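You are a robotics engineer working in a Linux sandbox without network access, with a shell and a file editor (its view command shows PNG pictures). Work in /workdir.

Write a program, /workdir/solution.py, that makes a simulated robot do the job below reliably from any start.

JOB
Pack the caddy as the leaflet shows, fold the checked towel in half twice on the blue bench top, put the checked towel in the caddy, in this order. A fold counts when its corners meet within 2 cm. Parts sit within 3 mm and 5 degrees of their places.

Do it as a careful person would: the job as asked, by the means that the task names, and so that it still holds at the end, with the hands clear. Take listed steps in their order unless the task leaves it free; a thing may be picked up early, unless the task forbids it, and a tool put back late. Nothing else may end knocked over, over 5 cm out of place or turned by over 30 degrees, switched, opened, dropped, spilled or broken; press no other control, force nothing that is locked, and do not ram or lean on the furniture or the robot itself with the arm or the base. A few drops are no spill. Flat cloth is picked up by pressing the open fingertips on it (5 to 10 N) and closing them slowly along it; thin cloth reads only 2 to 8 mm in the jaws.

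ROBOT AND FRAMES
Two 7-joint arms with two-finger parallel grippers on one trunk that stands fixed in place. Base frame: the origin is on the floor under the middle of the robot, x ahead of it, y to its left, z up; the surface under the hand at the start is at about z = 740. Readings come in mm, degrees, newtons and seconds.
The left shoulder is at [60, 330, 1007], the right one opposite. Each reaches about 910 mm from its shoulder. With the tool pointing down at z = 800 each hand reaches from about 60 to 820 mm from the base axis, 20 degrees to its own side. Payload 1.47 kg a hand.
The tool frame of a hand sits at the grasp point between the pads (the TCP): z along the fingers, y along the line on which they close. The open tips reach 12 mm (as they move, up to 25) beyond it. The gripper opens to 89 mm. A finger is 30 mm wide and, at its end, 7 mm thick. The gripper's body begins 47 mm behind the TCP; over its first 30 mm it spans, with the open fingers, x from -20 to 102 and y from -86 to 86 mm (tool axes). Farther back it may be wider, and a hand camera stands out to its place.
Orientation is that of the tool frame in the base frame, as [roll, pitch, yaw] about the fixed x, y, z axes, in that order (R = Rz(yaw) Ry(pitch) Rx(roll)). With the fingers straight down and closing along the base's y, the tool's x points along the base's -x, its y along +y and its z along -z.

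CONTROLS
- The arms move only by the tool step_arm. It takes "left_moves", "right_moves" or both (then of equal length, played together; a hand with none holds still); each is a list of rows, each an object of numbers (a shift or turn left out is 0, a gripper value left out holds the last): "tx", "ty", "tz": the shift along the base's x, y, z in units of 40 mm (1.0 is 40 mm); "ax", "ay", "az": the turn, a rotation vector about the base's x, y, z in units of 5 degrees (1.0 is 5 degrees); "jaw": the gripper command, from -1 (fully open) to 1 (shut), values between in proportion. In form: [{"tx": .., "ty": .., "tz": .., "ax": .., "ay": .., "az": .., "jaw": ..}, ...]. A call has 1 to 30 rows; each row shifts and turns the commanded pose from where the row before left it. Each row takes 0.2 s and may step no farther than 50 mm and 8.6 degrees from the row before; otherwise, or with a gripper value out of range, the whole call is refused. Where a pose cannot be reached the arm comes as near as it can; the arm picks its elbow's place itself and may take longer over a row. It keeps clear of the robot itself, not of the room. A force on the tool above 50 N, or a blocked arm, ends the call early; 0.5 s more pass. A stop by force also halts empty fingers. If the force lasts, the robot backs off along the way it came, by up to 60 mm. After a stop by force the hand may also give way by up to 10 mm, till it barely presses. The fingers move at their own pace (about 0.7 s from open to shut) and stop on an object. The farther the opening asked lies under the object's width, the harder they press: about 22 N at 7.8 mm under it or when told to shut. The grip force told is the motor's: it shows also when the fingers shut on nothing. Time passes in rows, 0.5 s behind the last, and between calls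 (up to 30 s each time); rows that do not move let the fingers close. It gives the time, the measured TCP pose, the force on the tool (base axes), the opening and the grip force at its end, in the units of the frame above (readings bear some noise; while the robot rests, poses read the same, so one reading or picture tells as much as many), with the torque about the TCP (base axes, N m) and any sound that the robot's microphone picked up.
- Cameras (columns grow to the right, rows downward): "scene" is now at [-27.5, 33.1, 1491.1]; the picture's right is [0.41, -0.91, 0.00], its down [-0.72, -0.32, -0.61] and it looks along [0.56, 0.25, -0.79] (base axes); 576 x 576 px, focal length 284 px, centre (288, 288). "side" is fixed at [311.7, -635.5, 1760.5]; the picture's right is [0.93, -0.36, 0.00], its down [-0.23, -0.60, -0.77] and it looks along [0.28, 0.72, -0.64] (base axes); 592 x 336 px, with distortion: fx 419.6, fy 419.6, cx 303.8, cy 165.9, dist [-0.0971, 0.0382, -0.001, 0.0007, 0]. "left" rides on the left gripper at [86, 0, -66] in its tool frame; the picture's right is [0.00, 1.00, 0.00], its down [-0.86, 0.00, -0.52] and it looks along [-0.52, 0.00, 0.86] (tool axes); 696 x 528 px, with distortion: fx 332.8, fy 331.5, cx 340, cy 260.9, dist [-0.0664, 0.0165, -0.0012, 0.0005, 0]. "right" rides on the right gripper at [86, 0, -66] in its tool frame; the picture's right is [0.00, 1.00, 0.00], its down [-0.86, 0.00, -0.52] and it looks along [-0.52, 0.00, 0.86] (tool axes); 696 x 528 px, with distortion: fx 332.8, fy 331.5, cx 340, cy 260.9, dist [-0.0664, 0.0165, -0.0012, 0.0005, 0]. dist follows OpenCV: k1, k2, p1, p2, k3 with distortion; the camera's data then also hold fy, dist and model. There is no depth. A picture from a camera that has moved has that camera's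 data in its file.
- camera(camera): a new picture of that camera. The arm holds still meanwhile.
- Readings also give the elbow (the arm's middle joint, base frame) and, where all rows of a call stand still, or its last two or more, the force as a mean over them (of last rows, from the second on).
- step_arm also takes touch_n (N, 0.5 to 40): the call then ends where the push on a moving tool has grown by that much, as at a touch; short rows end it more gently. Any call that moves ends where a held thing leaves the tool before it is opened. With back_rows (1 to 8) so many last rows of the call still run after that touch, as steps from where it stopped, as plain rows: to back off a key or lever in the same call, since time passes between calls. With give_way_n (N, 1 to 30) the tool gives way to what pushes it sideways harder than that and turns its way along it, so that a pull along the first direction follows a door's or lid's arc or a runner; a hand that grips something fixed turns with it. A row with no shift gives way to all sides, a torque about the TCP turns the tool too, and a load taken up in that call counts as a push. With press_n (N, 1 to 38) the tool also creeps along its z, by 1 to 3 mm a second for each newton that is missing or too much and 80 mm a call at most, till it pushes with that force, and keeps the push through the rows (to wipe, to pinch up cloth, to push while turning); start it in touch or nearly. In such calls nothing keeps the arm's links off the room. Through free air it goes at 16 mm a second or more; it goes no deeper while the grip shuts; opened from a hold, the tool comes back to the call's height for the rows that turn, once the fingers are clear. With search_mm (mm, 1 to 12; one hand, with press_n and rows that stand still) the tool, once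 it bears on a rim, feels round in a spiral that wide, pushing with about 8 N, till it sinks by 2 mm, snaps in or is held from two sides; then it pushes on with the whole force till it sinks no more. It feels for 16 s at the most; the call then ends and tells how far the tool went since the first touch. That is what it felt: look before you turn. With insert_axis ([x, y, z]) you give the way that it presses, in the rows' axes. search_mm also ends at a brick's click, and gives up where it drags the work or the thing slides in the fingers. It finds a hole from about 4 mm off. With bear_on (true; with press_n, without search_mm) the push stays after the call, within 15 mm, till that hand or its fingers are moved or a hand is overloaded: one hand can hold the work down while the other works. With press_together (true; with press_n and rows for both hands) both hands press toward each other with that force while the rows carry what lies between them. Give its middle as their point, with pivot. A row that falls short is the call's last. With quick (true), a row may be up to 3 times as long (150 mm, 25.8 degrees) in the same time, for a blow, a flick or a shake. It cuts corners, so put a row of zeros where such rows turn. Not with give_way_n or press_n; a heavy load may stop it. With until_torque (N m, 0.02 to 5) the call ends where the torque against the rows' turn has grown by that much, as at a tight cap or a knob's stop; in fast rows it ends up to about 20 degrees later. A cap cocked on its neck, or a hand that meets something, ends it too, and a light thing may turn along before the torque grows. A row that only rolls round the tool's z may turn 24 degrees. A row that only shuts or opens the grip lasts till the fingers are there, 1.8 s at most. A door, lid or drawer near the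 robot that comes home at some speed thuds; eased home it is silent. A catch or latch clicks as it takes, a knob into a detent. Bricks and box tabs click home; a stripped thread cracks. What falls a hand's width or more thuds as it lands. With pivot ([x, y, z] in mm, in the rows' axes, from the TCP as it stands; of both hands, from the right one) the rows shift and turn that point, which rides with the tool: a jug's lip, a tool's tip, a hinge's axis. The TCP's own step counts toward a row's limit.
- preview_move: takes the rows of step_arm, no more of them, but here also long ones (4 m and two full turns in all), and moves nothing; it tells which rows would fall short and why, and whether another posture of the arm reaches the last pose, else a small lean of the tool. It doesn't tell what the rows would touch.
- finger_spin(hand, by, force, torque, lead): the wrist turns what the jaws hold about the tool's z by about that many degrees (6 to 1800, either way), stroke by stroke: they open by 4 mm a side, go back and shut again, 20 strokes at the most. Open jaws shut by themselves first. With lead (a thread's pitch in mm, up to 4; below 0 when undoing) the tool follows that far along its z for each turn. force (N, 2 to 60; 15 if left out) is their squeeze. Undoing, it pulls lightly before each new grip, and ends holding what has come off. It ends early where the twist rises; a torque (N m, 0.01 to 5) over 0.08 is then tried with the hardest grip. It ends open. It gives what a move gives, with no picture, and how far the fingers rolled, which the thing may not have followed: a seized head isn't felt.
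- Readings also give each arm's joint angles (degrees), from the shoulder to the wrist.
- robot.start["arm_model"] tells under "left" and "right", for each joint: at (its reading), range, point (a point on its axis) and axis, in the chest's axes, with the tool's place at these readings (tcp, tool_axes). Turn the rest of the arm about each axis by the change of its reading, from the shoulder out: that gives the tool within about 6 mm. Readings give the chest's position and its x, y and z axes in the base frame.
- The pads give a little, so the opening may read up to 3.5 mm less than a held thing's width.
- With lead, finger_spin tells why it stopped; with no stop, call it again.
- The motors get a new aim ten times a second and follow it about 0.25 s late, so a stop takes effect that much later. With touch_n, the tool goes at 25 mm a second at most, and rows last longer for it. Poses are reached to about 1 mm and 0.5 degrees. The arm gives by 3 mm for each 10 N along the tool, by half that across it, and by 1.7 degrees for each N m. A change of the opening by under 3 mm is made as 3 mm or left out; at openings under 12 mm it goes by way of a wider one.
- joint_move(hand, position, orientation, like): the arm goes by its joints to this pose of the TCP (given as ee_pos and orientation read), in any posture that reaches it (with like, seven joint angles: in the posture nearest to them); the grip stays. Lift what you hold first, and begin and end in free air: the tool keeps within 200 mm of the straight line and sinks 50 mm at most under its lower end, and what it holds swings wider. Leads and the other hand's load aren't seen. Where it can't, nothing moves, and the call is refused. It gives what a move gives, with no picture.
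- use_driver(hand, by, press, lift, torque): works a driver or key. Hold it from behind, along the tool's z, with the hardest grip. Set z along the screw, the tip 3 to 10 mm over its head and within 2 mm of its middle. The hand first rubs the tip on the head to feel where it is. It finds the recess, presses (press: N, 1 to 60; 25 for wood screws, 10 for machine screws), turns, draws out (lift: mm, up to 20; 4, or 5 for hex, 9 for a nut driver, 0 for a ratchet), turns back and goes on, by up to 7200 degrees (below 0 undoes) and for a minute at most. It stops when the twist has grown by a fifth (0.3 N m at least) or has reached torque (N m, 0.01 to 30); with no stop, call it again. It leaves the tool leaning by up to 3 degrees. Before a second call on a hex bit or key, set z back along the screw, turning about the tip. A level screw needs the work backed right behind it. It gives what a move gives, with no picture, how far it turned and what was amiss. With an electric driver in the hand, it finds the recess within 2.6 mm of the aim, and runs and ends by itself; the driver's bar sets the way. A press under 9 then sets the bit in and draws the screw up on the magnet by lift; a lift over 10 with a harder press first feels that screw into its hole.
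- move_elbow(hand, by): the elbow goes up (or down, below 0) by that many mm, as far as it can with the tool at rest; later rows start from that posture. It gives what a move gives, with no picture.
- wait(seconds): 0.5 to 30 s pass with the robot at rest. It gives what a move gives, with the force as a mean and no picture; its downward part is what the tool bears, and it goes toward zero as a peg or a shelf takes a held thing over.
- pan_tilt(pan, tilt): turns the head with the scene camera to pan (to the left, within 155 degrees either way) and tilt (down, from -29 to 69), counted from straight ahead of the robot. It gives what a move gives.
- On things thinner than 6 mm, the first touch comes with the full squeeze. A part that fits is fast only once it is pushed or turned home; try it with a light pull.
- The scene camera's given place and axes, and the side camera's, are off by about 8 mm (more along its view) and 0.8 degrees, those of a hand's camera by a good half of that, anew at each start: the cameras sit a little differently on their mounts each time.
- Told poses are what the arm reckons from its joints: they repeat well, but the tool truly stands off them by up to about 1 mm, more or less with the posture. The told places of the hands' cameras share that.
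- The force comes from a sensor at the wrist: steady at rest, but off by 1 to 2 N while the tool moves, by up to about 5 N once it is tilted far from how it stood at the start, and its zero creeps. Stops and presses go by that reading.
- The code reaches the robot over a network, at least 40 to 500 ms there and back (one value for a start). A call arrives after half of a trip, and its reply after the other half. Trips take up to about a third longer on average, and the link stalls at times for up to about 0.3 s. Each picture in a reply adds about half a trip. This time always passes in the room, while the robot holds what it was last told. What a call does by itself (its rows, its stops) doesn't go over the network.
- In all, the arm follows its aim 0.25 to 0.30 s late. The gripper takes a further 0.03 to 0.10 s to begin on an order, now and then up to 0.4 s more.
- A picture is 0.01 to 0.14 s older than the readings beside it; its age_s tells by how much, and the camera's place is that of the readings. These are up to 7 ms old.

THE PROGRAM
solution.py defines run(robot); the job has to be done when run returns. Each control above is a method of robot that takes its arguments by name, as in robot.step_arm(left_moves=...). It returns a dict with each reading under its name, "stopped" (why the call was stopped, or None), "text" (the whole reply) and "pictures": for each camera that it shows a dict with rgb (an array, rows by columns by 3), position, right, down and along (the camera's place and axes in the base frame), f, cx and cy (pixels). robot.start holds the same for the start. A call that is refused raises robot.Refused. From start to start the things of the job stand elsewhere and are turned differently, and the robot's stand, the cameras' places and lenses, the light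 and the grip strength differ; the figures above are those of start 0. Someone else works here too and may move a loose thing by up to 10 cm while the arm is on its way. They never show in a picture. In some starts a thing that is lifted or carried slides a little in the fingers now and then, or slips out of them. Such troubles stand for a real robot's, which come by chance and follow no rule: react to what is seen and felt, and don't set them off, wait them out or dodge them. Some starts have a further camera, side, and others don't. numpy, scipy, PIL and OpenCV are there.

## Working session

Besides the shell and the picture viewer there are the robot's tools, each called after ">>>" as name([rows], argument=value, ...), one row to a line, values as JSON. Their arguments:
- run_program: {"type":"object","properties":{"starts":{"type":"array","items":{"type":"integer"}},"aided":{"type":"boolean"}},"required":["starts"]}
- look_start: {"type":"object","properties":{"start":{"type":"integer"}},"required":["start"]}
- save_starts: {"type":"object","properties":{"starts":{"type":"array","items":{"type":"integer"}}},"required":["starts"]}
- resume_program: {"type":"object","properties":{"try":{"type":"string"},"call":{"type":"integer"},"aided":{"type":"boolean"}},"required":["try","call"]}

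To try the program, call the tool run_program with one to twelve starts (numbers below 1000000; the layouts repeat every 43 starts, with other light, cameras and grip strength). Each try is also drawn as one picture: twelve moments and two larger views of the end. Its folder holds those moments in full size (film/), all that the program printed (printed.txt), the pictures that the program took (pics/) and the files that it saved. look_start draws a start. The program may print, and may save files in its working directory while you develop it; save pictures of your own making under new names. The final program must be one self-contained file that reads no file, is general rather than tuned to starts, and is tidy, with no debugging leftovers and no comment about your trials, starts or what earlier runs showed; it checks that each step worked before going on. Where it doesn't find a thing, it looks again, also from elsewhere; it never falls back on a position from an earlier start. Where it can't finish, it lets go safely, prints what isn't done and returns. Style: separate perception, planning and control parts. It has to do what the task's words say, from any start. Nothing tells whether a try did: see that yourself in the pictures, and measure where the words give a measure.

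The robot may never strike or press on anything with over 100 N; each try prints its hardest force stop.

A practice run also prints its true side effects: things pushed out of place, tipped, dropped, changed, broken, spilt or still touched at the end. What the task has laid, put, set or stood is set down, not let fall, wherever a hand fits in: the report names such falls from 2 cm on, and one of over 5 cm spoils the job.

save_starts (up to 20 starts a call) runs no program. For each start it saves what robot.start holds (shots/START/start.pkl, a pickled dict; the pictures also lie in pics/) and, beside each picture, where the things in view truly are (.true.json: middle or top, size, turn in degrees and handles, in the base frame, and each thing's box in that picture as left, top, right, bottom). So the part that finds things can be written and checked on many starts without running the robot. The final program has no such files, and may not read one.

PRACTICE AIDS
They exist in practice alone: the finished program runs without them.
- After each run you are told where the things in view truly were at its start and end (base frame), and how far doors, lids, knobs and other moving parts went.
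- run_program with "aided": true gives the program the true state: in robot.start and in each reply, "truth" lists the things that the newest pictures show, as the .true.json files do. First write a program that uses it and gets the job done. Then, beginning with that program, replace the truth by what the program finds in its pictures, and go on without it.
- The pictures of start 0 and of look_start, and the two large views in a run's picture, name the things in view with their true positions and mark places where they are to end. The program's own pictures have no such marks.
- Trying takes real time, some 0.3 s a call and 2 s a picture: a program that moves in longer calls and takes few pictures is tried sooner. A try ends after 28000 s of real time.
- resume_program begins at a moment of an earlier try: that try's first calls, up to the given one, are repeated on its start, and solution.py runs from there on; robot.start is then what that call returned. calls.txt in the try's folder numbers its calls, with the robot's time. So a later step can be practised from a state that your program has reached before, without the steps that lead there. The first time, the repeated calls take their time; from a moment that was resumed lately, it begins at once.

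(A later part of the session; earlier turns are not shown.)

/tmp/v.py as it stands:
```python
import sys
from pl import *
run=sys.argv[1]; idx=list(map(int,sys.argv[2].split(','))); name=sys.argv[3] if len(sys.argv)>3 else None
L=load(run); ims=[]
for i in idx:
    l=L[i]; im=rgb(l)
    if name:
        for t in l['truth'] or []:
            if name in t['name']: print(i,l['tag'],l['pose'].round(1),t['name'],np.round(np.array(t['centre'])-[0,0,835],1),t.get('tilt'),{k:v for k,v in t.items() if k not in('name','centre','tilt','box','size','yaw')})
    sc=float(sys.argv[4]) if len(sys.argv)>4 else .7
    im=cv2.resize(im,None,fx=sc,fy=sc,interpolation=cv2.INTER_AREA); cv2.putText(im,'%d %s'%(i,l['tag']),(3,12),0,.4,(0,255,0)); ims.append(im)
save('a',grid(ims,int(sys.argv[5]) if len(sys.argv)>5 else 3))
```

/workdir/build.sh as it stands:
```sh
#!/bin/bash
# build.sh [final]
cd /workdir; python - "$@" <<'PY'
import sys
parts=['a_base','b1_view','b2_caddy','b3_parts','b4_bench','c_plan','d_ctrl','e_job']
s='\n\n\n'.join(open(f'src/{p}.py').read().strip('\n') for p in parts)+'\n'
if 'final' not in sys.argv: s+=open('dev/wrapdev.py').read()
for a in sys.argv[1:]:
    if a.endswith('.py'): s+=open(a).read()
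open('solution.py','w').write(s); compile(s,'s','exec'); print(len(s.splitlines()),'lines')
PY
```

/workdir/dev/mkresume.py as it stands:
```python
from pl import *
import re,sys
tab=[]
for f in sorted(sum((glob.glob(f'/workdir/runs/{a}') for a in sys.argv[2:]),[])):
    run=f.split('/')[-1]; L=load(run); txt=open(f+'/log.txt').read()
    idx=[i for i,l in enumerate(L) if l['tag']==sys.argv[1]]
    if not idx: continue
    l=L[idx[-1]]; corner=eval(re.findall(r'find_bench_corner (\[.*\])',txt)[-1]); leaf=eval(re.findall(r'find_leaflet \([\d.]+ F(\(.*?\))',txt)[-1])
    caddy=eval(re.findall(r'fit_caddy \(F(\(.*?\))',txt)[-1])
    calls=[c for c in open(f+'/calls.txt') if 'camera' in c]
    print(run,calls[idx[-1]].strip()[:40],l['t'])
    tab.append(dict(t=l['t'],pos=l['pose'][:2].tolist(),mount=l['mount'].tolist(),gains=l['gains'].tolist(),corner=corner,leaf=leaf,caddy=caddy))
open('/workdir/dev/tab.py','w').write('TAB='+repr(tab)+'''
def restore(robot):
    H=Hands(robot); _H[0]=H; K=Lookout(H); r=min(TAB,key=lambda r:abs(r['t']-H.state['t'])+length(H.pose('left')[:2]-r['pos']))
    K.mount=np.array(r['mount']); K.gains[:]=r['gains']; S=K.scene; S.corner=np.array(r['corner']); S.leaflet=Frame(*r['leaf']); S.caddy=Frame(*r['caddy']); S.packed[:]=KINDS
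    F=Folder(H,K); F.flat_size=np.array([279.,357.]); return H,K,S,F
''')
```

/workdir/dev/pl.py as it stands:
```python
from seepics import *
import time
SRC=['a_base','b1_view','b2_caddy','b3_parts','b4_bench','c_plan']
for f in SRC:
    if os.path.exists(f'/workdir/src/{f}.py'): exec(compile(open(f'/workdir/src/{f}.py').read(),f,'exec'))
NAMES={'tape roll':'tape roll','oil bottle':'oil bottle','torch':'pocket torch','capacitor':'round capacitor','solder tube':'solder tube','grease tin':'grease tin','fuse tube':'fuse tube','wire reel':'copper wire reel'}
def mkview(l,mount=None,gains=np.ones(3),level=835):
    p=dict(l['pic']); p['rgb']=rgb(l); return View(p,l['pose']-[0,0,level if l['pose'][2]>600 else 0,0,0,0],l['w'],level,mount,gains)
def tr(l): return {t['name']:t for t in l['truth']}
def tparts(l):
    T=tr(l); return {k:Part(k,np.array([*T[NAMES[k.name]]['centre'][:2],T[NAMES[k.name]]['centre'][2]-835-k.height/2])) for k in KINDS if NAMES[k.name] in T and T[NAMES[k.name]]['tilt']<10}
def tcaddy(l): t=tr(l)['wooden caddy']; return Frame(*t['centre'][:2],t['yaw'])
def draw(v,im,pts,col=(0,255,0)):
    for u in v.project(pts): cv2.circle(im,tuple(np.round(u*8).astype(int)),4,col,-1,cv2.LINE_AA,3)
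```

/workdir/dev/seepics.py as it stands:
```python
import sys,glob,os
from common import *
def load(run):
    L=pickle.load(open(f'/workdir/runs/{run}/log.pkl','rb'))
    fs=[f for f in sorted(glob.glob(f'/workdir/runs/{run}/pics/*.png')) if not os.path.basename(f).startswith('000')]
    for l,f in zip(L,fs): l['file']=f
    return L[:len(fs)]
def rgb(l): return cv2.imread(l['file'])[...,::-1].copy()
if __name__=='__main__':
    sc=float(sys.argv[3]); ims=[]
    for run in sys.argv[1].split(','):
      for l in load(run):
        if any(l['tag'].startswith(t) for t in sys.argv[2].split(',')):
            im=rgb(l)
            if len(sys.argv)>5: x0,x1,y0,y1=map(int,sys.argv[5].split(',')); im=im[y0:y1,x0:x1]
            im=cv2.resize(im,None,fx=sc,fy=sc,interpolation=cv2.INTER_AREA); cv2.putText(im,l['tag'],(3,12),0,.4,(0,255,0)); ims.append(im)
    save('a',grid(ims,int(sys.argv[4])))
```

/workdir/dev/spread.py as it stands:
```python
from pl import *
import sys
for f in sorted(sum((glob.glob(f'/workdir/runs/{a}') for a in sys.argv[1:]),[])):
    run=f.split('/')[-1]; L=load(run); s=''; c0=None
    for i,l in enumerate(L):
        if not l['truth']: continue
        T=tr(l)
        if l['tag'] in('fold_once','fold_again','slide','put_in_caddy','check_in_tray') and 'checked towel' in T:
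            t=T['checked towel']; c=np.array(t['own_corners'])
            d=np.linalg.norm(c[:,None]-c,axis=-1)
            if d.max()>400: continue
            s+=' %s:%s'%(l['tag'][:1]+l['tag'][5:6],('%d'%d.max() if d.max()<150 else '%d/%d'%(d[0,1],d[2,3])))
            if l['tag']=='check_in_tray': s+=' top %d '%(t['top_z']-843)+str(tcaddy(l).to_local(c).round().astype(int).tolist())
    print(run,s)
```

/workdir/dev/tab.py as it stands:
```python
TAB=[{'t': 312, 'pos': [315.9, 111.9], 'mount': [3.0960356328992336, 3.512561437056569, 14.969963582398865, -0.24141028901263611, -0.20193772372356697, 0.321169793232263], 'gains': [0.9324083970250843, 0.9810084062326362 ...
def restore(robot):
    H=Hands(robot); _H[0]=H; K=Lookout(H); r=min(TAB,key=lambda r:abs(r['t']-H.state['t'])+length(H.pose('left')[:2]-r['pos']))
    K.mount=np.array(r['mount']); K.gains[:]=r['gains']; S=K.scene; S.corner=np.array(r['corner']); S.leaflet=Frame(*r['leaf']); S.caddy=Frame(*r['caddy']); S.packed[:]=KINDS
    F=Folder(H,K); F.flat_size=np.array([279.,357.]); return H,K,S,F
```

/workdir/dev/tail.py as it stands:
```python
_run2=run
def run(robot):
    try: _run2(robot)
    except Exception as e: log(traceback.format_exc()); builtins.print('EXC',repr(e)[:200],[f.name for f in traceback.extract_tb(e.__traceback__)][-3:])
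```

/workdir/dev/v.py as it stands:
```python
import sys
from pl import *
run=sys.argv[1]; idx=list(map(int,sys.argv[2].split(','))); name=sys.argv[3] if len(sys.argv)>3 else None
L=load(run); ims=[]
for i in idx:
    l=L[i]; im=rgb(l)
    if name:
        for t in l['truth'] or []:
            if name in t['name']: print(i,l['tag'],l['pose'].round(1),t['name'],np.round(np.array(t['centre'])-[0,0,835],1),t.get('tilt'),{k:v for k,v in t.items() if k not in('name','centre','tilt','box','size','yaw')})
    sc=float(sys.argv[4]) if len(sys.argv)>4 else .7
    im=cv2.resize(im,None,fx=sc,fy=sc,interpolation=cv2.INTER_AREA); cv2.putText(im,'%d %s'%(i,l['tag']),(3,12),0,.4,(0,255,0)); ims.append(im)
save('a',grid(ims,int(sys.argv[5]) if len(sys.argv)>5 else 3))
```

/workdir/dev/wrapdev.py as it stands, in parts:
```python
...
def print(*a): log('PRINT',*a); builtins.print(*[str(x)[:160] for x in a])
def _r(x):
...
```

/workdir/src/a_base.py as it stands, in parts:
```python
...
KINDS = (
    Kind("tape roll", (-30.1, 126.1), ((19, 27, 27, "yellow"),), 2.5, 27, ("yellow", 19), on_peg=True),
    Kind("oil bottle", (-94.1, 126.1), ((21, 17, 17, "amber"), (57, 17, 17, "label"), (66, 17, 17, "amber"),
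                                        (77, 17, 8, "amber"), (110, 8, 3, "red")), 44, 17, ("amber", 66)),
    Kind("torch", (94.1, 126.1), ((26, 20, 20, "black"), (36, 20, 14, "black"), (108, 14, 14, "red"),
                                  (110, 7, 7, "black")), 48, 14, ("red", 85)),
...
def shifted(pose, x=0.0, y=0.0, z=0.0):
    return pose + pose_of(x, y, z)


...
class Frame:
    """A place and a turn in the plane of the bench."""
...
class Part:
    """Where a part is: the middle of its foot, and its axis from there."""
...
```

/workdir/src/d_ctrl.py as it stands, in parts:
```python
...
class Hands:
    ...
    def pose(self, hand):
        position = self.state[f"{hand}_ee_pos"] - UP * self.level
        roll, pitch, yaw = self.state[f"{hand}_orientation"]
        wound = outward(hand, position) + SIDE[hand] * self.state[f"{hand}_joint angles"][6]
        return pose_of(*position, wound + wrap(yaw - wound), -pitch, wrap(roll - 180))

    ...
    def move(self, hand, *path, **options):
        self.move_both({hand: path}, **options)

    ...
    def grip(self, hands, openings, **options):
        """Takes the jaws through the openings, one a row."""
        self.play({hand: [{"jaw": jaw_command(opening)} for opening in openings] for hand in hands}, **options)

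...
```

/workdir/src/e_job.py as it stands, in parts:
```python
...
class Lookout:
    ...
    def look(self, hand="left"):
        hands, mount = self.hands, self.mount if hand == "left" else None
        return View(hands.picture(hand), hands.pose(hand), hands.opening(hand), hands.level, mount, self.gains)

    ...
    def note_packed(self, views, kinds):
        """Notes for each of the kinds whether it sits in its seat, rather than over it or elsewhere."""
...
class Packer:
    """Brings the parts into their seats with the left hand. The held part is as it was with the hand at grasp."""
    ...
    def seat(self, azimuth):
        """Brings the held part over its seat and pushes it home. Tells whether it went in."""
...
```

```bash
cd /workdir/dev; grep -n " 97\.[0-9] s" ../runs/049_start0/calls.txt; ./py mkresume.py approach 049_start0 >/dev/null; cat > exp6.py <<'E'
def run(robot):
    H,K,S,F=restore(robot); S.caddy=Frame(437,596.5,180.4); S.packed[:]=KINDS[:2]; S.corner=np.array([276.3,-98.3]); S.leaflet=Frame(813,575,18)
    P=Packer(H,K); P.part=Part(KINDS[2],np.array([695.1,541.2,0])); P.grasp=np.array([694.6,540.6,72.9,18.4,-0.3,0])
    builtins.print(P.seat(26.19),_r(P.part),H.pose('left').round(1))
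    H.grip(['left'],[37]*3); H.move('left',shifted(H.pose('left'),z=90),step=20); K.note_packed([K.look()],[KINDS[2]]); builtins.print(len(S.packed))
E
cd ..; ./build.sh dev/tab.py dev/exp6.py dev/tail.py
```

```text
48:48 97.5 s step_arm
49:49 97.6 s camera
1951 lines
```

>>> resume_program(try="049_start0", call=48, aided=true)

```text
start 0: the program ran to its end; ended at 109 s after 8 calls; force stops 0; side effects: none; picture: runs/055_start0/film.png
truly, at the start (base frame, mm): wooden caddy middle [438.0, 597.0, 861.0], turned -180.0 degrees; oil bottle middle [617.0, 10.0, 890.0], turned -10.0 degrees; tape roll middle [710.0, 315.0, 844.0], turned -61.0 degrees; round capacitor middle [709.0, 208.0, 869.0], turned -133.0 degrees; pocket torch middle [694.0, 541.0, 890.0], turned -88.0 degrees; grease tin middle [648.0, 406.0, 858.0], turned 0.0 degrees; solder tube middle [659.0, -53.0, 872.0], turned 126.0 degrees; copper wire reel middle [522.0, 12.0, 860.0], turned -94.0 degrees; fuse tube middle [788.0, 86.0, 862.0], turned 18.0 degrees; checked towel middle [461.0, 245.0, 836.0], its own corners [[321.0, 66.0, 836.0], [600.0, 68.0, 836.0], [594.0, 422.0, 836.0], [324.0, 423.0, 836.0]], 99% lying open; blue bench top top [685.0, 445.0, 835.0], turned -90.0 degrees; caddy top [438.0, 655.0, 843.0], turned -180.0 degrees
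truly, at the end (base frame, mm): wooden caddy middle [438.0, 597.0, 861.0], turned -180.0 degrees; oil bottle middle [533.0, 470.0, 898.0], turned 37.0 degrees; tape roll middle [467.0, 470.0, 874.0], turned -40.0 degrees; round capacitor middle [709.0, 208.0, 869.0], turned -133.0 degrees; pocket torch middle [344.0, 471.0, 898.0], turned -75.0 degrees; grease tin middle [648.0, 406.0, 858.0], turned 0.0 degrees; solder tube middle [659.0, -53.0, 872.0], turned 126.0 degrees; copper wire reel middle [522.0, 12.0, 860.0], turned -94.0 degrees; fuse tube middle [788.0, 86.0, 862.0], turned 18.0 degrees; checked towel middle [461.0, 245.0, 836.0], its own corners [[321.0, 66.0, 836.0], [600.0, 68.0, 836.0], [594.0, 422.0, 836.0], [324.0, 423.0, 836.0]], 99% lying open; caddy top [438.0, 655.0, 843.0], turned -180.0 degrees
True torc@[344.0, 470.4, 7.2] [ 3.441e+02  4.697e+02  1.372e+02  2.610e+01 -4.000e-01  3.000e-01]
3
```

```bash
cd /workdir; cut -c1-200 runs/055_start0/log.txt | sed 's/ q \[.*\] E \[[^]]*\]//'
```

```text
  98.6 > seat (26.19)
  99.4    . l 1 [343.3, 469.7, 138.1, 26.6, -0.1, -0.1] F [0.1, 0.1, -1.0] w 27.2 22.4 
  99.4 PIC 0 seat
  99.4    find_held_part torc@[344.0, 470.4, 7.2]
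  99.4    fit_caddy (F(437.3,597.0,180.3) -1.30 [] 0.89)
 101.2    . l 4 [343.9, 469.2, 185.3, 26.0, -0.4, -0.1] F [0.1, 0.0, -0.9] w 27.2 21.7 
 105.6    . l 19 ('touch_n', 3) [344.1, 469.7, 137.2, 26.1, -0.4, 0.3] F [0.2, 0.0, 0.1] w 27.2 22.0 stopped in row 19 (left hand): the force on th
 105.6    seat True
 107.1    . l 3 [343.7, 469.1, 136.9, 26.1, -0.4, 0.3] F [-0.2, 0.1, 0.3] w 36.8 0.0 
 108.7    . l 5 [343.4, 469.4, 227.0, 26.1, -0.3, 0.3] F [-0.1, 0.0, -0.2] w 36.8 0.0 
 108.7 PIC 1 run
 108.7 > note_packed ((.) (torch))
 108.7    refine_part (0.85 torc@[343.2, 471.4, 8.0])
 108.7    refine_part (0.43 torc@[345.9, 472.6, 30.0])
```

```bash
cd /workdir; ./build.sh
```

```text
1937 lines
```

>>> run_program(starts=[86,87,88,89,92,93,94,95,96,97,98,100], aided=true)

```text
start 86: the program ran to its end; ended at 419 s after 205 calls; force stops 0; side effects: none; picture: runs/056_start86/film.png
truly, at the start (base frame, mm): wooden caddy middle [438.0, 597.0, 861.0], turned -180.0 degrees; oil bottle middle [617.0, 11.0, 890.0], turned -10.0 degrees; tape roll middle [710.0, 315.0, 844.0], turned -61.0 degrees; round capacitor middle [709.0, 209.0, 869.0], turned -133.0 degrees; pocket torch middle [694.0, 542.0, 890.0], turned -88.0 degrees; grease tin middle [648.0, 407.0, 858.0], turned 0.0 degrees; solder tube middle [659.0, -52.0, 872.0], turned 126.0 degrees; copper wire reel middle [522.0, 13.0, 860.0], turned -94.0 degrees; fuse tube middle [788.0, 86.0, 862.0], turned 18.0 degrees; checked towel middle [461.0, 245.0, 836.0], its own corners [[321.0, 67.0, 836.0], [600.0, 68.0, 836.0], [594.0, 422.0, 836.0], [324.0, 424.0, 836.0]], 99% lying open; blue bench top top [685.0, 445.0, 835.0], turned -90.0 degrees; caddy top [438.0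, 655.0, 843.0], turned -180.0 degrees
truly, at the end (base frame, mm): wooden caddy middle [438.0, 597.0, 861.0], turned -180.0 degrees; oil bottle middle [533.0, 472.0, 898.0], turned 32.0 degrees; tape roll middle [468.0, 470.0, 874.0], turned -37.0 degrees; round capacitor middle [405.0, 471.0, 877.0], turned -90.0 degrees; pocket torch middle [344.0, 471.0, 898.0], turned -80.0 degrees; grease tin middle [533.0, 533.0, 866.0], turned -125.0 degrees; solder tube middle [467.0, 532.0, 880.0], turned 154.0 degrees; copper wire reel middle [405.0, 532.0, 868.0], turned -142.0 degrees; fuse tube middle [344.0, 532.0, 870.0], turned 0.0 degrees; checked towel middle [431.0, 659.0, 846.0], its own corners [[343.0, 716.0, 849.0], [342.0, 719.0, 847.0], [341.0, 720.0, 846.0], [342.0, 718.0, 844.0]], 27% lying open; blue bench top top [685.0, 445.0, 835.0], turned -90.0 degrees; caddy top [438.0, 655.0, 843.0], turned -180.0 degrees
Packing the tape roll: it slipped out.
The job is done.

start 87: the program ran to its end; ended at 562 s after 276 calls; force stops 0; side effects: none; picture: runs/056_start87/film.png
truly, at the start (base frame, mm): wooden caddy middle [390.0, 712.0, 861.0], turned -152.0 degrees; oil bottle middle [543.0, 118.0, 890.0], turned -77.0 degrees; tape roll middle [538.0, 275.0, 844.0], turned -172.0 degrees; round capacitor middle [585.0, -8.0, 869.0], turned -74.0 degrees; pocket torch middle [593.0, 380.0, 890.0], turned -74.0 degrees; grease tin middle [696.0, 145.0, 858.0], turned 106.0 degrees; solder tube middle [679.0, 36.0, 872.0], turned -18.0 degrees; copper wire reel middle [729.0, 475.0, 860.0], turned 170.0 degrees; fuse tube middle [601.0, 140.0, 862.0], turned 6.0 degrees; checked towel middle [349.0, 271.0, 836.0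], its own corners [[222.0, 83.0, 836.0], [500.0, 105.0, 836.0], [468.0, 457.0, 836.0], [199.0, 439.0, 836.0]], 99% lying open; blue bench top top [585.0, 445.0, 835.0], turned -90.0 degrees; caddy top [363.0, 763.0, 843.0], turned -152.0 degrees; open fan base middle [540.0, -440.0, 775.0], turned -90.0 degrees; cross screw middle [485.0, -633.0, 760.0], turned 90.0 degrees; cross screw middle [525.0, -633.0, 760.0], turned 90.0 degrees; run capacitor middle [480.0, -228.0, 749.0], turned -82.0 degrees
truly, at the end (base frame, mm): wooden caddy middle [387.0, 708.0, 861.0], turned -152.0 degrees; oil bottle middle [530.0, 641.0, 898.0], turned -20.0 degrees; tape roll middle [472.0, 612.0, 874.0], turned -132.0 degrees; round capacitor middle [419.0, 582.0, 877.0], turned -45.0 degrees; pocket torch middle [364.0, 553.0, 898.0], turned -42.0 degrees; grease tin middle [502.0, 694.0, 866.0], turned -28.0 degrees; solder tube middle [444.0, 664.0, 880.0], turned 39.0 degrees; copper wire reel middle [389.0, 635.0, 868.0], turned -116.0 degrees; fuse tube middle [335.0, 606.0, 870.0], turned 121.0 degrees; checked towel middle [353.0, 761.0, 846.0], its own corners [[253.0, 770.0, 850.0], [248.0, 773.0, 847.0], [243.0, 770.0, 846.0], [243.0, 770.0, 844.0]], 27% lying open; blue bench top top [585.0, 445.0, 835.0], turned -90.0 degrees; caddy top [360.0, 760.0, 843.0], turned -152.0 degrees; open fan base middle [540.0, -440.0, 775.0], turned -90.0 degrees
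Packing the grease tin: stopped in row 18 (left hand): the held thing left the tool; the commanded pose is now the measured one.
Packing the wire reel: it slipped out.
The job is done.

start 88: the program ran to its end; ended at 442 s after 205 calls; force stops 0; side effects: none; picture: runs/056_start88/film.png
truly, at the start (base frame, mm): wooden caddy middle [444.0, 643.0, 861.0], turned -17.0 degrees; oil bottle middle [493.0, -27.0, 890.0], turned 8.0 degrees; tape roll middle [714.0, 364.0, 844.0], turned 64.0 degrees; round capacitor middle [653.0, 227.0, 869.0], turned 60.0 degrees; pocket torch middle [590.0, 213.0, 890.0], turned 75.0 degrees; grease tin middle [616.0, 305.0, 858.0], turned -60.0 degrees; solder tube middle [727.0, -40.0, 872.0], turned -88.0 degrees; copper wire reel middle [593.0, 395.0, 860.0], turned 174.0 degrees; fuse tube middle [816.0, -104.0, 862.0], turned 29.0 degrees; checked towel middle [385.0, 205.0, 836.0], its own corners [[232.0, 37.0, 836.0], [511.0, 19.0, 836.0], [529.0, 373.0, 836.0], [261.0, 393.0, 836.0]], 100% lying open; blue bench top top [635.0, 395.0, 835.0], turned -90.0 degrees; caddy top [427.0, 588.0, 843.0], turned -17.0 degrees
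truly, at the end (base frame, mm): wooden caddy middle [444.0, 644.0, 861.0], turned -17.0 degrees; oil bottle middle [392.0, 792.0, 898.0], turned 69.0 degrees; tape roll middle [453.0, 772.0, 874.0], turned 159.0 degrees; round capacitor middle [513.0, 754.0, 877.0], turned 94.0 degrees; pocket torch middle [572.0, 737.0, 898.0], turned 137.0 degrees; grease tin middle [375.0, 734.0, 866.0], turned -5.0 degrees; solder tube middle [434.0, 714.0, 880.0], turned -13.0 degrees; copper wire reel middle [495.0, 696.0, 868.0], turned 160.0 degrees; fuse tube middle [553.0, 678.0, 870.0], turned 94.0 degrees; checked towel middle [430.0, 581.0, 846.0], its own corners [[496.0, 501.0, 849.0], [498.0, 501.0, 848.0], [503.0, 502.0, 846.0], [501.0, 502.0, 844.0]], 26% lying open; blue bench top top [635.0, 395.0, 835.0], turned -90.0 degrees; caddy top [427.0, 588.0, 843.0], turned -17.0 degrees
Packing the torch: stopped in row 3 (left hand): the held thing left the tool; the commanded pose is now the measured one.
The job is done.

start 89: the program ran to its end; ended at 444 s after 190 calls; force stops 0; side effects: none; picture: runs/056_start89/film.png
truly, at the start (base frame, mm): wooden caddy middle [382.0, 620.0, 861.0], turned 80.0 degrees; oil bottle middle [760.0, 83.0, 890.0], turned 40.0 degrees; tape roll middle [583.0, 393.0, 844.0], turned -35.0 degrees; round capacitor middle [520.0, -59.0, 869.0], turned -16.0 degrees; pocket torch middle [646.0, 174.0, 890.0], turned 136.0 degrees; grease tin middle [528.0, 115.0, 858.0], turned 0.0 degrees; solder tube middle [628.0, -67.0, 872.0], turned 79.0 degrees; copper wire reel middle [594.0, 291.0, 860.0], turned -46.0 degrees; fuse tube middle [592.0, 35.0, 862.0], turned 56.0 degrees; checked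 towel middle [361.0, 145.0, 836.0], its own corners [[221.0, -34.0, 836.0], [500.0, -32.0, 836.0], [494.0, 322.0, 836.0], [224.0, 323.0, 836.0]], 99% lying open; blue bench top top [585.0, 345.0, 835.0], turned -90.0 degrees; caddy top [439.0, 610.0, 843.0], turned 80.0 degrees
truly, at the end (base frame, mm): wooden caddy middle [369.0, 616.0, 861.0], turned 79.0 degrees; oil bottle middle [228.0, 546.0, 898.0], turned -169.0 degrees; tape roll middle [239.0, 609.0, 874.0], turned 72.0 degrees; round capacitor middle [251.0, 671.0, 877.0], turned 65.0 degrees; pocket torch middle [263.0, 732.0, 898.0], turned -146.0 degrees; grease tin middle [288.0, 535.0, 866.0], turned 167.0 degrees; solder tube middle [300.0, 598.0, 880.0], turned -168.0 degrees; copper wire reel middle [311.0, 660.0, 868.0], turned 41.0 degrees; fuse tube middle [323.0, 720.0, 870.0], turned 111.0 degrees; checked towel middle [424.0, 598.0, 847.0], its own corners [[352.0, 519.0, 853.0], [345.0, 517.0, 844.0], [349.0, 529.0, 845.0], [352.0, 525.0, 844.0]], 27% lying open; blue bench top top [585.0, 345.0, 835.0], turned -90.0 degrees; caddy top [426.0, 605.0, 843.0], turned 79.0 degrees; open fan base middle [540.0, -540.0, 775.0], turned -90.0 degrees; run capacitor middle [480.0, -328.0, 749.0], turned -82.0 degrees
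The job is done.

start 92: the program ran to its end; ended at 444 s after 196 calls; force stops 0; side effects: none; picture: runs/056_start92/film.png
truly, at the start (base frame, mm): wooden caddy middle [363.0, 689.0, 861.0], turned 19.0 degrees; oil bottle middle [598.0, 207.0, 890.0], turned 48.0 degrees; tape roll middle [560.0, 348.0, 844.0], turned -83.0 degrees; round capacitor middle [641.0, 102.0, 869.0], turned -91.0 degrees; pocket torch middle [676.0, 254.0, 890.0], turned 59.0 degrees; grease tin middle [572.0, 437.0, 858.0], turned -120.0 degrees; solder tube middle [582.0, 125.0, 872.0], turned -63.0 degrees; copper wire reel middle [668.0, 376.0, 860.0], turned 80.0 degrees; fuse tube middle [499.0, -10.0, 862.0], turned 126.0 degrees; checked towel middle [361.0, 245.0, 836.0], its own corners [[221.0, 67.0, 836.0], [500.0, 68.0, 836.0], [494.0, 422.0, 836.0], [224.0, 424.0, 836.0]], 99% lying open; blue bench top top [585.0, 445.0, 835.0], turned -90.0 degrees; caddy top [383.0, 635.0, 843.0], turned 19.0 degrees; run capacitor middle [481.0, -228.0, 749.0], turned -82.0 degrees; speed switch middle [560.0, -233.0, 750.0], turned -96.0 degrees
truly, at the end (base frame, mm): wooden caddy middle [361.0, 684.0, 861.0], turned 20.0 degrees; oil bottle middle [231.0, 772.0, 898.0], turned 119.0 degrees; tape roll middle [291.0, 792.0, 874.0], turned -52.0 degrees; round capacitor middle [350.0, 813.0, 877.0], turned -11.0 degrees; pocket torch middle [408.0, 833.0, 898.0], turned 121.0 degrees; grease tin middle [252.0, 713.0, 866.0], turned -49.0 degrees; solder tube middle [311.0, 735.0, 880.0], turned 56.0 degrees; copper wire reel middle [369.0, 756.0, 868.0], turned -179.0 degrees; fuse tube middle [428.0, 776.0, 870.0], turned -126.0 degrees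; checked towel middle [377.0, 629.0, 846.0], its own corners [[275.0, 651.0, 849.0], [272.0, 657.0, 847.0], [272.0, 658.0, 845.0], [271.0, 655.0, 844.0]], 27% lying open; blue bench top top [585.0, 445.0, 835.0], turned -90.0 degrees; caddy top [381.0, 629.0, 843.0], turned 20.0 degrees; open fan base middle [540.0, -440.0, 775.0], turned -90.0 degrees
The job is done.

start 93: the program ran to its end; ended at 433 s after 194 calls; force stops 0; side effects: none; picture: runs/056_start93/film.png
truly, at the start (base frame, mm): wooden caddy middle [384.0, 682.0, 861.0], turned 72.0 degrees; oil bottle middle [629.0, 453.0, 890.0], turned 165.0 degrees; tape roll middle [638.0, 110.0, 844.0], turned 176.0 degrees; round capacitor middle [580.0, 183.0, 869.0], turned 38.0 degrees; pocket torch middle [550.0, 437.0, 890.0], turned -97.0 degrees; grease tin middle [614.0, 363.0, 858.0], turned -43.0 degrees; solder tube middle [527.0, 46.0, 872.0], turned 68.0 degrees; copper wire reel middle [700.0, 382.0, 860.0], turned -7.0 degrees; fuse tube middle [718.0, 281.0, 862.0], turned -109.0 degrees; checked towel middle [364.0, 260.0, 836.0], its own corners [[223.0, 82.0, 836.0], [502.0, 83.0, 836.0], [497.0, 437.0, 836.0], [227.0, 439.0, 836.0]], 100% lying open; blue bench top top [585.0, 445.0, 835.0], turned -90.0 degrees; caddy top [439.0, 664.0, 843.0], turned 72.0 degrees; run capacitor middle [481.0, -228.0, 749.0], turned -82.0 degrees; speed switch middle [560.0, -233.0, 750.0], turned -96.0 degrees
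truly, at the end (base frame, mm): wooden caddy middle [383.0, 680.0, 861.0], turned 72.0 degrees; oil bottle middle [235.0, 630.0, 898.0], turned -138.0 degrees; tape roll middle [254.0, 691.0, 874.0], turned -101.0 degrees; round capacitor middle [273.0, 750.0, 877.0], turned 87.0 degrees; pocket torch middle [292.0, 808.0, 898.0], turned -45.0 degrees; grease tin middle [293.0, 611.0, 866.0], turned -37.0 degrees; solder tube middle [312.0, 672.0, 880.0], turned 113.0 degrees; copper wire reel middle [331.0, 730.0, 868.0], turned 65.0 degrees; fuse tube middle [350.0, 790.0, 870.0], turned -86.0 degrees; checked towel middle [435.0, 656.0, 846.0], its own corners [[351.0, 594.0, 849.0], [348.0, 594.0, 847.0], [349.0, 591.0, 846.0], [350.0, 592.0, 844.0]], 27% lying open; blue bench top top [585.0, 445.0, 835.0], turned -90.0 degrees; caddy top [438.0, 662.0, 843.0], turned 72.0 degrees; open fan base middle [540.0, -440.0, 775.0], turned -90.0 degrees
The job is done.

start 94: the program ran to its end; ended at 423 s after 194 calls; force stops 0; side effects: none; picture: runs/056_start94/film.png
truly, at the start (base frame, mm): wooden caddy middle [517.0, 628.0, 861.0], turned -90.0 degrees; oil bottle middle [744.0, 199.0, 890.0], turned -100.0 degrees; tape roll middle [710.0, 300.0, 844.0], turned -160.0 degrees; round capacitor middle [703.0, -4.0, 869.0], turned 128.0 degrees; pocket torch middle [581.0, 413.0, 890.0], turned -80.0 degrees; grease tin middle [709.0, 99.0, 858.0], turned -99.0 degrees; solder tube middle [496.0, -86.0, 872.0], turned 64.0 degrees; copper wire reel middle [636.0, 161.0, 860.0], turned 106.0 degrees; fuse tube middle [684.0, 227.0, 862.0], turned -74.0 degrees; checked towel middle [446.0, 152.0, 836.0], its own corners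 [[304.0, -25.0, 836.0], [583.0, -26.0, 836.0], [580.0, 328.0, 836.0], [310.0, 331.0, 836.0]], 100% lying open; blue bench top top [685.0, 395.0, 835.0], turned -90.0 degrees; caddy top [459.0, 629.0, 843.0], turned -90.0 degrees
truly, at the end (base frame, mm): wooden caddy middle [517.0, 628.0, 861.0], turned -90.0 degrees; oil bottle middle [644.0, 721.0, 898.0], turned -45.0 degrees; tape roll middle [642.0, 658.0, 874.0], turned 153.0 degrees; round capacitor middle [642.0, 595.0, 877.0], turned 100.0 degrees; pocket torch middle [641.0, 533.0, 898.0], turned -69.0 degrees; grease tin middle [581.0, 721.0, 866.0], turned -102.0 degrees; solder tube middle [582.0, 658.0, 880.0], turned 100.0 degrees; copper wire reel middle [582.0, 595.0, 868.0], turned -101.0 degrees; fuse tube middle [581.0, 533.0, 870.0], turned -103.0 degrees; checked towel middle [452.0, 624.0, 846.0], its own corners [[388.0, 541.0, 849.0], [391.0, 535.0, 847.0], [394.0, 535.0, 846.0], [395.0, 535.0, 844.0]], 27% lying open; blue bench top top [685.0, 395.0, 835.0], turned -90.0 degrees; caddy top [459.0, 629.0, 843.0], turned -90.0 degrees
The job is done.

start 95: the program ran to its end; ended at 430 s after 191 calls; force stops 0; side effects: none; picture: runs/056_start95/film.png
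truly, at the start (base frame, mm): wooden caddy middle [385.0, 573.0, 861.0], turned -76.0 degrees; oil bottle middle [514.0, -97.0, 890.0], turned 84.0 degrees; tape roll middle [552.0, 75.0, 844.0], turned -167.0 degrees; round capacitor middle [381.0, -92.0, 869.0], turned -41.0 degrees; pocket torch middle [573.0, 358.0, 890.0], turned -84.0 degrees; grease tin middle [642.0, 216.0, 858.0], turned 81.0 degrees; solder tube middle [534.0, -34.0, 872.0], turned -38.0 degrees; copper wire reel middle [682.0, 45.0, 860.0], turned 162.0 degrees; fuse tube middle [574.0, 247.0, 862.0], turned 38.0 degrees; checked towel middle [345.0, 118.0, 836.0], its own corners [[203.0, -59.0, 836.0], [482.0, -60.0, 836.0], [479.0, 294.0, 836.0], [210.0, 298.0, 836.0]], 99% lying open; blue bench top top [585.0, 345.0, 835.0], turned -90.0 degrees; caddy top [328.0, 559.0, 843.0], turned -76.0 degrees; caddy leaflet middle [768.0, 519.0, 968.0], turned -102.0 degrees
truly, at the end (base frame, mm): wooden caddy middle [384.0, 574.0, 861.0], turned -76.0 degrees; oil bottle middle [483.0, 695.0, 898.0], turned -152.0 degrees; tape roll middle [499.0, 633.0, 874.0], turned -105.0 degrees; round capacitor middle [514.0, 574.0, 877.0], turned 80.0 degrees; pocket torch middle [529.0, 513.0, 898.0], turned -116.0 degrees; grease tin middle [425.0, 680.0, 866.0], turned 86.0 degrees; solder tube middle [439.0, 619.0, 880.0], turned 6.0 degrees; copper wire reel middle [455.0, 558.0, 868.0], turned 116.0 degrees; fuse tube middle [470.0, 499.0, 870.0], turned 100.0 degrees; checked towel middle [327.0, 552.0, 846.0], its own corners [[292.0, 452.0, 849.0], [291.0, 452.0, 847.0], [293.0, 451.0, 846.0], [293.0, 451.0, 844.0]], 27% lying open; blue bench top top [585.0, 345.0, 835.0], turned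 -90.0 degrees; caddy top [328.0, 559.0, 843.0], turned -76.0 degrees; open fan base middle [540.0, -540.0, 775.0], turned -90.0 degrees; run capacitor middle [481.0, -328.0, 749.0], turned -82.0 degrees
The job is done.

start 96: the program ran to its end; ended at 411 s after 196 calls; force stops 0; side effects: none; picture: runs/056_start96/film.png
truly, at the start (base frame, mm): wooden caddy middle [483.0, 603.0, 861.0], turned 179.0 degrees; oil bottle middle [437.0, -22.0, 890.0], turned -116.0 degrees; tape roll middle [705.0, 427.0, 844.0], turned 104.0 degrees; round capacitor middle [549.0, -27.0, 869.0], turned -139.0 degrees; pocket torch middle [637.0, 183.0, 890.0], turned 150.0 degrees; grease tin middle [644.0, 266.0, 858.0], turned -47.0 degrees; solder tube middle [777.0, 78.0, 872.0], turned -89.0 degrees; copper wire reel middle [748.0, 154.0, 860.0], turned 137.0 degrees; fuse tube middle [515.0, -101.0, 862.0], turned 37.0 degrees; checked towel middle [402.0, 189.0, 836.0], its own corners [[266.0, 7.0, 836.0], [545.0, 16.0, 836.0], [529.0, 370.0, 836.0], [260.0, 364.0, 836.0]], 98% lying open; blue bench top top [635.0, 395.0, 835.0], turned -90.0 degrees; caddy top [484.0, 661.0, 843.0], turned 179.0 degrees
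truly, at the end (base frame, mm): wooden caddy middle [483.0, 602.0, 861.0], turned 179.0 degrees; oil bottle middle [574.0, 474.0, 898.0], turned -61.0 degrees; tape roll middle [509.0, 476.0, 874.0], turned 63.0 degrees; round capacitor middle [447.0, 476.0, 877.0], turned -72.0 degrees; pocket torch middle [385.0, 479.0, 898.0], turned -170.0 degrees; grease tin middle [576.0, 535.0, 866.0], turned -153.0 degrees; solder tube middle [511.0, 536.0, 880.0], turned -30.0 degrees; copper wire reel middle [449.0, 539.0, 868.0], turned 70.0 degrees; fuse tube middle [387.0, 540.0, 870.0], turned 132.0 degrees; checked towel middle [476.0, 665.0, 846.0], its own corners [[390.0, 723.0, 849.0], [389.0, 726.0, 847.0], [385.0, 724.0, 846.0], [385.0, 723.0, 844.0]], 26% lying open; blue bench top top [635.0, 395.0, 835.0], turned -90.0 degrees; caddy top [484.0, 660.0, 843.0], turned 179.0 degrees; open fan base middle [590.0, -490.0, 775.0], turned -90.0 degrees
The job is done.

start 97: the program ran to its end; ended at 418 s after 196 calls; force stops 0; side effects: none; picture: runs/056_start97/film.png
truly, at the start (base frame, mm): wooden caddy middle [392.0, 657.0, 861.0], turned -154.0 degrees; oil bottle middle [618.0, 53.0, 890.0], turned 4.0 degrees; tape roll middle [698.0, 380.0, 844.0], turned -95.0 degrees; round capacitor middle [583.0, 170.0, 869.0], turned 86.0 degrees; pocket torch middle [631.0, 318.0, 890.0], turned 97.0 degrees; grease tin middle [558.0, 335.0, 858.0], turned -81.0 degrees; solder tube middle [537.0, 206.0, 872.0], turned -22.0 degrees; copper wire reel middle [519.0, -26.0, 860.0], turned 65.0 degrees; fuse tube middle [633.0, 196.0, 862.0], turned -80.0 degrees; checked towel middle [323.0, 149.0, 836.0], its own corners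 [[177.0, -25.0, 836.0], [456.0, -32.0, 836.0], [461.0, 322.0, 836.0], [192.0, 332.0, 836.0]], 99% lying open; blue bench top top [585.0, 395.0, 835.0], turned -90.0 degrees; caddy top [366.0, 710.0, 843.0], turned -154.0 degrees; caddy leaflet middle [706.0, 651.0, 968.0], turned -90.0 degrees
truly, at the end (base frame, mm): wooden caddy middle [392.0, 657.0, 861.0], turned -154.0 degrees; oil bottle middle [532.0, 585.0, 898.0], turned 69.0 degrees; tape roll middle [473.0, 557.0, 874.0], turned 30.0 degrees; round capacitor middle [418.0, 530.0, 877.0], turned 160.0 degrees; pocket torch middle [363.0, 503.0, 898.0], turned 130.0 degrees; grease tin middle [505.0, 641.0, 866.0], turned -166.0 degrees; solder tube middle [447.0, 612.0, 880.0], turned 28.0 degrees; copper wire reel middle [392.0, 585.0, 868.0], turned 170.0 degrees; fuse tube middle [336.0, 557.0, 870.0], turned 12.0 degrees; checked towel middle [359.0, 708.0, 846.0], its own corners [[254.0, 723.0, 849.0], [252.0, 724.0, 847.0], [252.0, 723.0, 846.0], [252.0, 721.0, 844.0]], 27% lying open; blue bench top top [585.0, 395.0, 835.0], turned -90.0 degrees; caddy top [366.0, 710.0, 843.0], turned -154.0 degrees; open fan base middle [540.0, -490.0, 775.0], turned -90.0 degrees
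The job is done.

start 98: the program ran to its end; ended at 429 s after 192 calls; force stops 0; side effects: none; picture: runs/056_start98/film.png
truly, at the start (base frame, mm): wooden caddy middle [389.0, 555.0, 861.0], turned 81.0 degrees; oil bottle middle [710.0, -25.0, 890.0], turned 55.0 degrees; tape roll middle [595.0, 52.0, 844.0], turned -159.0 degrees; round capacitor middle [584.0, 162.0, 869.0], turned 164.0 degrees; pocket torch middle [648.0, 172.0, 890.0], turned 26.0 degrees; grease tin middle [554.0, 346.0, 858.0], turned 124.0 degrees; solder tube middle [522.0, -49.0, 872.0], turned -20.0 degrees; copper wire reel middle [437.0, -97.0, 860.0], turned 85.0 degrees; fuse tube middle [682.0, 34.0, 862.0], turned -60.0 degrees; checked towel middle [361.0, 195.0, 836.0], its own corners [[221.0, 17.0, 836.0], [500.0, 18.0, 836.0], [494.0, 372.0, 836.0], [224.0, 374.0, 836.0]], 99% lying open; blue bench top top [585.0, 395.0, 835.0], turned -90.0 degrees; caddy top [446.0, 545.0, 843.0], turned 81.0 degrees
truly, at the end (base frame, mm): wooden caddy middle [388.0, 553.0, 861.0], turned 81.0 degrees; oil bottle middle [248.0, 480.0, 898.0], turned 32.0 degrees; tape roll middle [259.0, 544.0, 874.0], turned -158.0 degrees; round capacitor middle [268.0, 604.0, 877.0], turned -135.0 degrees; pocket torch middle [279.0, 666.0, 898.0], turned 98.0 degrees; grease tin middle [309.0, 470.0, 866.0], turned -88.0 degrees; solder tube middle [318.0, 533.0, 880.0], turned 38.0 degrees; copper wire reel middle [328.0, 595.0, 868.0], turned -142.0 degrees; fuse tube middle [339.0, 656.0, 870.0], turned 86.0 degrees; checked towel middle [444.0, 538.0, 846.0], its own corners [[373.0, 461.0, 849.0], [367.0, 461.0, 847.0], [368.0, 464.0, 845.0],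 [372.0, 460.0, 844.0]], 26% lying open; blue bench top top [585.0, 395.0, 835.0], turned -90.0 degrees; caddy top [445.0, 544.0, 843.0], turned 81.0 degrees; open fan base middle [540.0, -490.0, 775.0], turned -90.0 degrees
The job is done.

start 100: the program ran to its end; ended at 446 s after 190 calls; force stops 0; side effects: none; picture: runs/056_start100/film.png
truly, at the start (base frame, mm): wooden caddy middle [439.0, 640.0, 861.0], turned -108.0 degrees; oil bottle middle [406.0, -31.0, 890.0], turned -171.0 degrees; tape roll middle [703.0, 340.0, 844.0], turned 109.0 degrees; round capacitor middle [598.0, -7.0, 869.0], turned 70.0 degrees; pocket torch middle [586.0, 257.0, 890.0], turned -67.0 degrees; grease tin middle [698.0, 164.0, 858.0], turned 37.0 degrees; solder tube middle [658.0, 7.0, 872.0], turned -10.0 degrees; copper wire reel middle [604.0, 122.0, 860.0], turned 139.0 degrees; fuse tube middle [693.0, -64.0, 862.0], turned -13.0 degrees; checked towel middle [400.0, 236.0, 836.0], its own corners [[233.0, 82.0, 836.0], [508.0, 39.0, 836.0], [559.0, 390.0, 836.0], [293.0, 434.0, 836.0]], 100% lying open; blue bench top top [635.0, 395.0, 835.0], turned -90.0 degrees; caddy top [384.0, 658.0, 843.0], turned -108.0 degrees
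truly, at the end (base frame, mm): wooden caddy middle [435.0, 637.0, 861.0], turned -109.0 degrees; oil bottle middle [584.0, 687.0, 898.0], turned -90.0 degrees; tape roll middle [564.0, 626.0, 874.0], turned -162.0 degrees; round capacitor middle [544.0, 567.0, 877.0], turned 129.0 degrees; pocket torch middle [525.0, 508.0, 898.0], turned -38.0 degrees; grease tin middle [526.0, 706.0, 866.0], turned 10.0 degrees; solder tube middle [505.0, 645.0, 880.0], turned 23.0 degrees; copper wire reel middle [485.0, 586.0, 868.0], turned -76.0 degrees; fuse tube middle [467.0, 527.0, 870.0], turned 45.0 degrees; checked towel middle [375.0, 650.0, 846.0], its own corners [[292.0, 587.0, 849.0], [290.0, 584.0, 847.0], [289.0, 583.0, 846.0], [289.0, 583.0, 844.0]], 27% lying open; blue bench top top [635.0, 395.0, 835.0], turned -90.0 degrees; caddy top [380.0, 655.0, 843.0], turned -109.0 degrees
The job is done.
```

```bash
cd /workdir/dev; ./py spread.py '056*' | cut -c1-120; for f in ../runs/056*; do echo $f $(grep pinch_offset $f/log.txt | awk '{print $3}'); done
```

```text
056_start100  fo:8/2 fa:6 pn:6 s:6 s:7 c_:7 top 14 [[94, -119], [97, -120], [99, -120], [99, -120]]
056_start86  fo:9/3 fa:5 pn:5 s:5 s:7 c_:5 top 15 [[95, -119], [96, -122], [97, -123], [96, -121]]
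056_start87  fo:9/2 fa:9 pn:9 s:9 s:11 c_:11 top 16 [[89, -118], [92, -123], [98, -122], [98, -122]]
056_start88  fo:9/2 fa:6 pn:6 s:6 s:9 c_:7 top 14 [[92, -122], [93, -121], [98, -119], [96, -119]]
056_start89  fo:6/2 fa:22 pn:22 s:23 s:23 c_:13 top 20 [[-98, -2], [-102, 5], [-89, 3], [-93, -1]]
056_start92  fo:8/3 fa:10 pn:10 s:10 s:10 c_:8 top 17 [[-92, -2], [-93, 5], [-93, 6], [-94, 4]]
056_start93  fo:7/2 fa:5 pn:5 s:5 s:6 c_:5 top 15 [[-92, 4], [-93, 7], [-95, 5], [-94, 4]]
056_start94  fo:7/2 fa:7 pn:7 s:7 s:9 c_:10 top 17 [[87, -129], [93, -126], [93, -123], [93, -122]]
056_start95  fo:9/2 fa:5 pn:5 s:5 s:7 c_:5 top 14 [[96, -119], [96, -120], [97, -118], [97, -118]]
056_start96  fo:8/2 fa:4 pn:4 s:5 s:7 c_:7 top 15 [[95, -119], [96, -122], [100, -120], [100, -119]]
056_start97  fo:8/2 fa:5 pn:5 s:5 s:6 c_:5 top 14 [[95, -120], [96, -122], [97, -121], [98, -119]]
056_start98  fo:7/1 fa:10 pn:10 s:10 s:10 c_:7 top 16 [[-93, 0], [-94, 6], [-91, 6], [-94, 1]]
../runs/056_start100 0.00 -1.00
../runs/056_start86 -0.50 0.50
../runs/056_start87 0.00 -0.50
../runs/056_start88 -0.50 -1.00
../runs/056_start89 -1.50 -2.00
../runs/056_start92 -0.50 -0.50
../runs/056_start93 0.00 -0.50
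../runs/056_start94 -0.50 -0.50
../runs/056_start95 0.00 -0.50
../runs/056_start96 -0.50 -0.50
../runs/056_start97 -0.50 -1.00
../runs/056_start98 0.50 -1.50
```

```bash
cd /workdir/dev; awk '/> fold_again/{f=1} /> put_in/{f=0} f' ../runs/056_start89/log.txt | cut -c1-220 | sed 's/ E \[[^]]*\]//' ; ./py - <<'E'
from pl import *
import subprocess
L=load('056_start89'); I=[i for i,l in enumerate(L) if l['tag'] in('fold_once','fold_again','check_in_tray')][1:]
for i in I: print(L[i]['tag'],tr(L[i]).get('checked towel',{}).get('own_corners'))
subprocess.run(['./py','v.py','056_start89',','.join(map(str,I)),'zzz','0.66','3'])
E
cat t_f2.py
```

```text
 337.4 > fold_again ()
 340.4    . l 10 [330.9, 320.5, 260.8, -60.3, 0.2, -0.3] F [0.3, 0.2, -0.4] w 88.5 0.1 q [0, -40, 1, 130, 1, 90, -60] 
 344.1    . r 15 [335.2, -269.1, 21.6, 0.2, -0.1, 60.0] F [0.0, -0.1, 0.2] w 54.9 0.1 q [15, -4, -41, 154, 52, 73, -62] 
 345.7    . r 5 [334.4, -222.9, 12.3, 0.2, -0.1, 59.9] F [-0.1, 0.1, 0.3] w 54.9 0.0 q [19, -5, -36, 158, 60, 68, -62] 
 358.6    . r 9 [334.3, -223.2, 12.8, 0.2, -0.1, 60.0] F [0.1, -0.2, 2.4] w 4.5 3.1 q [19, -5, -36, 158, 60, 68, -62] 
 364.0    . r 24 [338.4, 111.0, 35.7, -0.2, 0.5, -11.8] F [0.4, 0.0, 0.4] w 3.1 27.8 q [35, 26, 30, 101, -20, 68, 73] 
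 365.5    . r 2 [338.2, 110.9, 35.5, -0.2, 0.4, -11.9] F [0.4, -0.3, 0.3] w 30.1 0.1 q [35, 26, 30, 101, -20, 68, 73] 
 368.1    . r 10 [338.2, 121.5, 124.7, 0.2, -0.2, 8.1] F [0.3, -0.3, 0.1] w 30.1 0.1 q [23, 9, 35, 112, -1, 55, 58] 
 372.2    . r 17 [329.6, -480.5, 298.9, -19.9, -0.2, 0.0] F [0.2, -0.1, 0.1] w 88.9 0.0 q [1, -33, -20, 117, -11, 95, 3] 
 372.2 > measure_towel ([337.4, 45.8] 90 4.00)
 374.5    . l 8 [251.6, 48.9, 311.4, -2.9, 21.0, 0.1] F [1.0, -0.1, -0.5] w 88.5 0.1 q [-13, -62, 41, 121, 30, 89, 19] 
 374.5 PIC 44 fold_again
 374.5    shows_all_round True
 374.5    measure_towel Cloth(F(338.1,53.3,90.0),[183.0, 142.0])
fold_once [[401.0, -223.0, 820.0], [404.0, -224.0, 826.0], [405.0, 130.0, 838.0], [403.0, 130.0, 836.0]]
fold_again [[397.0, 137.0, 855.0], [407.0, 142.0, 836.0], [405.0, 126.0, 837.0], [403.0, 126.0, 836.0]]
check_in_tray [[352.0, 519.0, 853.0], [345.0, 517.0, 844.0], [349.0, 529.0, 845.0], [352.0, 525.0, 844.0]]
from pl import *
import sys,re
for f in sorted(sum((glob.glob(f'/workdir/runs/{a}') for a in sys.argv[1:]),[])):
    run=f.split('/')[-1]; L=load(run); out=run
    for tag in('fold_once','fold_again'):
        ls=[l for l in L if l['tag']==tag and l['truth'] and 'checked towel' in tr(l)]
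        if not ls: continue
        c=np.array(tr(ls[-1])['checked towel']['own_corners'])[:,:2]
        if tag=='fold_once': out+=' 1: %s %s'%((c[0]-c[1]).round().astype(int),(c[3]-c[2]).round().astype(int))
        else: out+=' 2: %s'%((c[[0,1,2]]-c[3]).round().astype(int).tolist())
    out+=' '+' '.join(re.findall(r'measure_towel Cloth\(F\([^)]*,([^,)]*)\),(\[[^\]]*\])',open(f+'/log.txt').read())[i][j].replace('.0','') for i in (1,2) for j in (0,1) if len(re.findall(r'measure_towel Cloth',open(f+'/log.txt').read()))>2)
    print(out)
```

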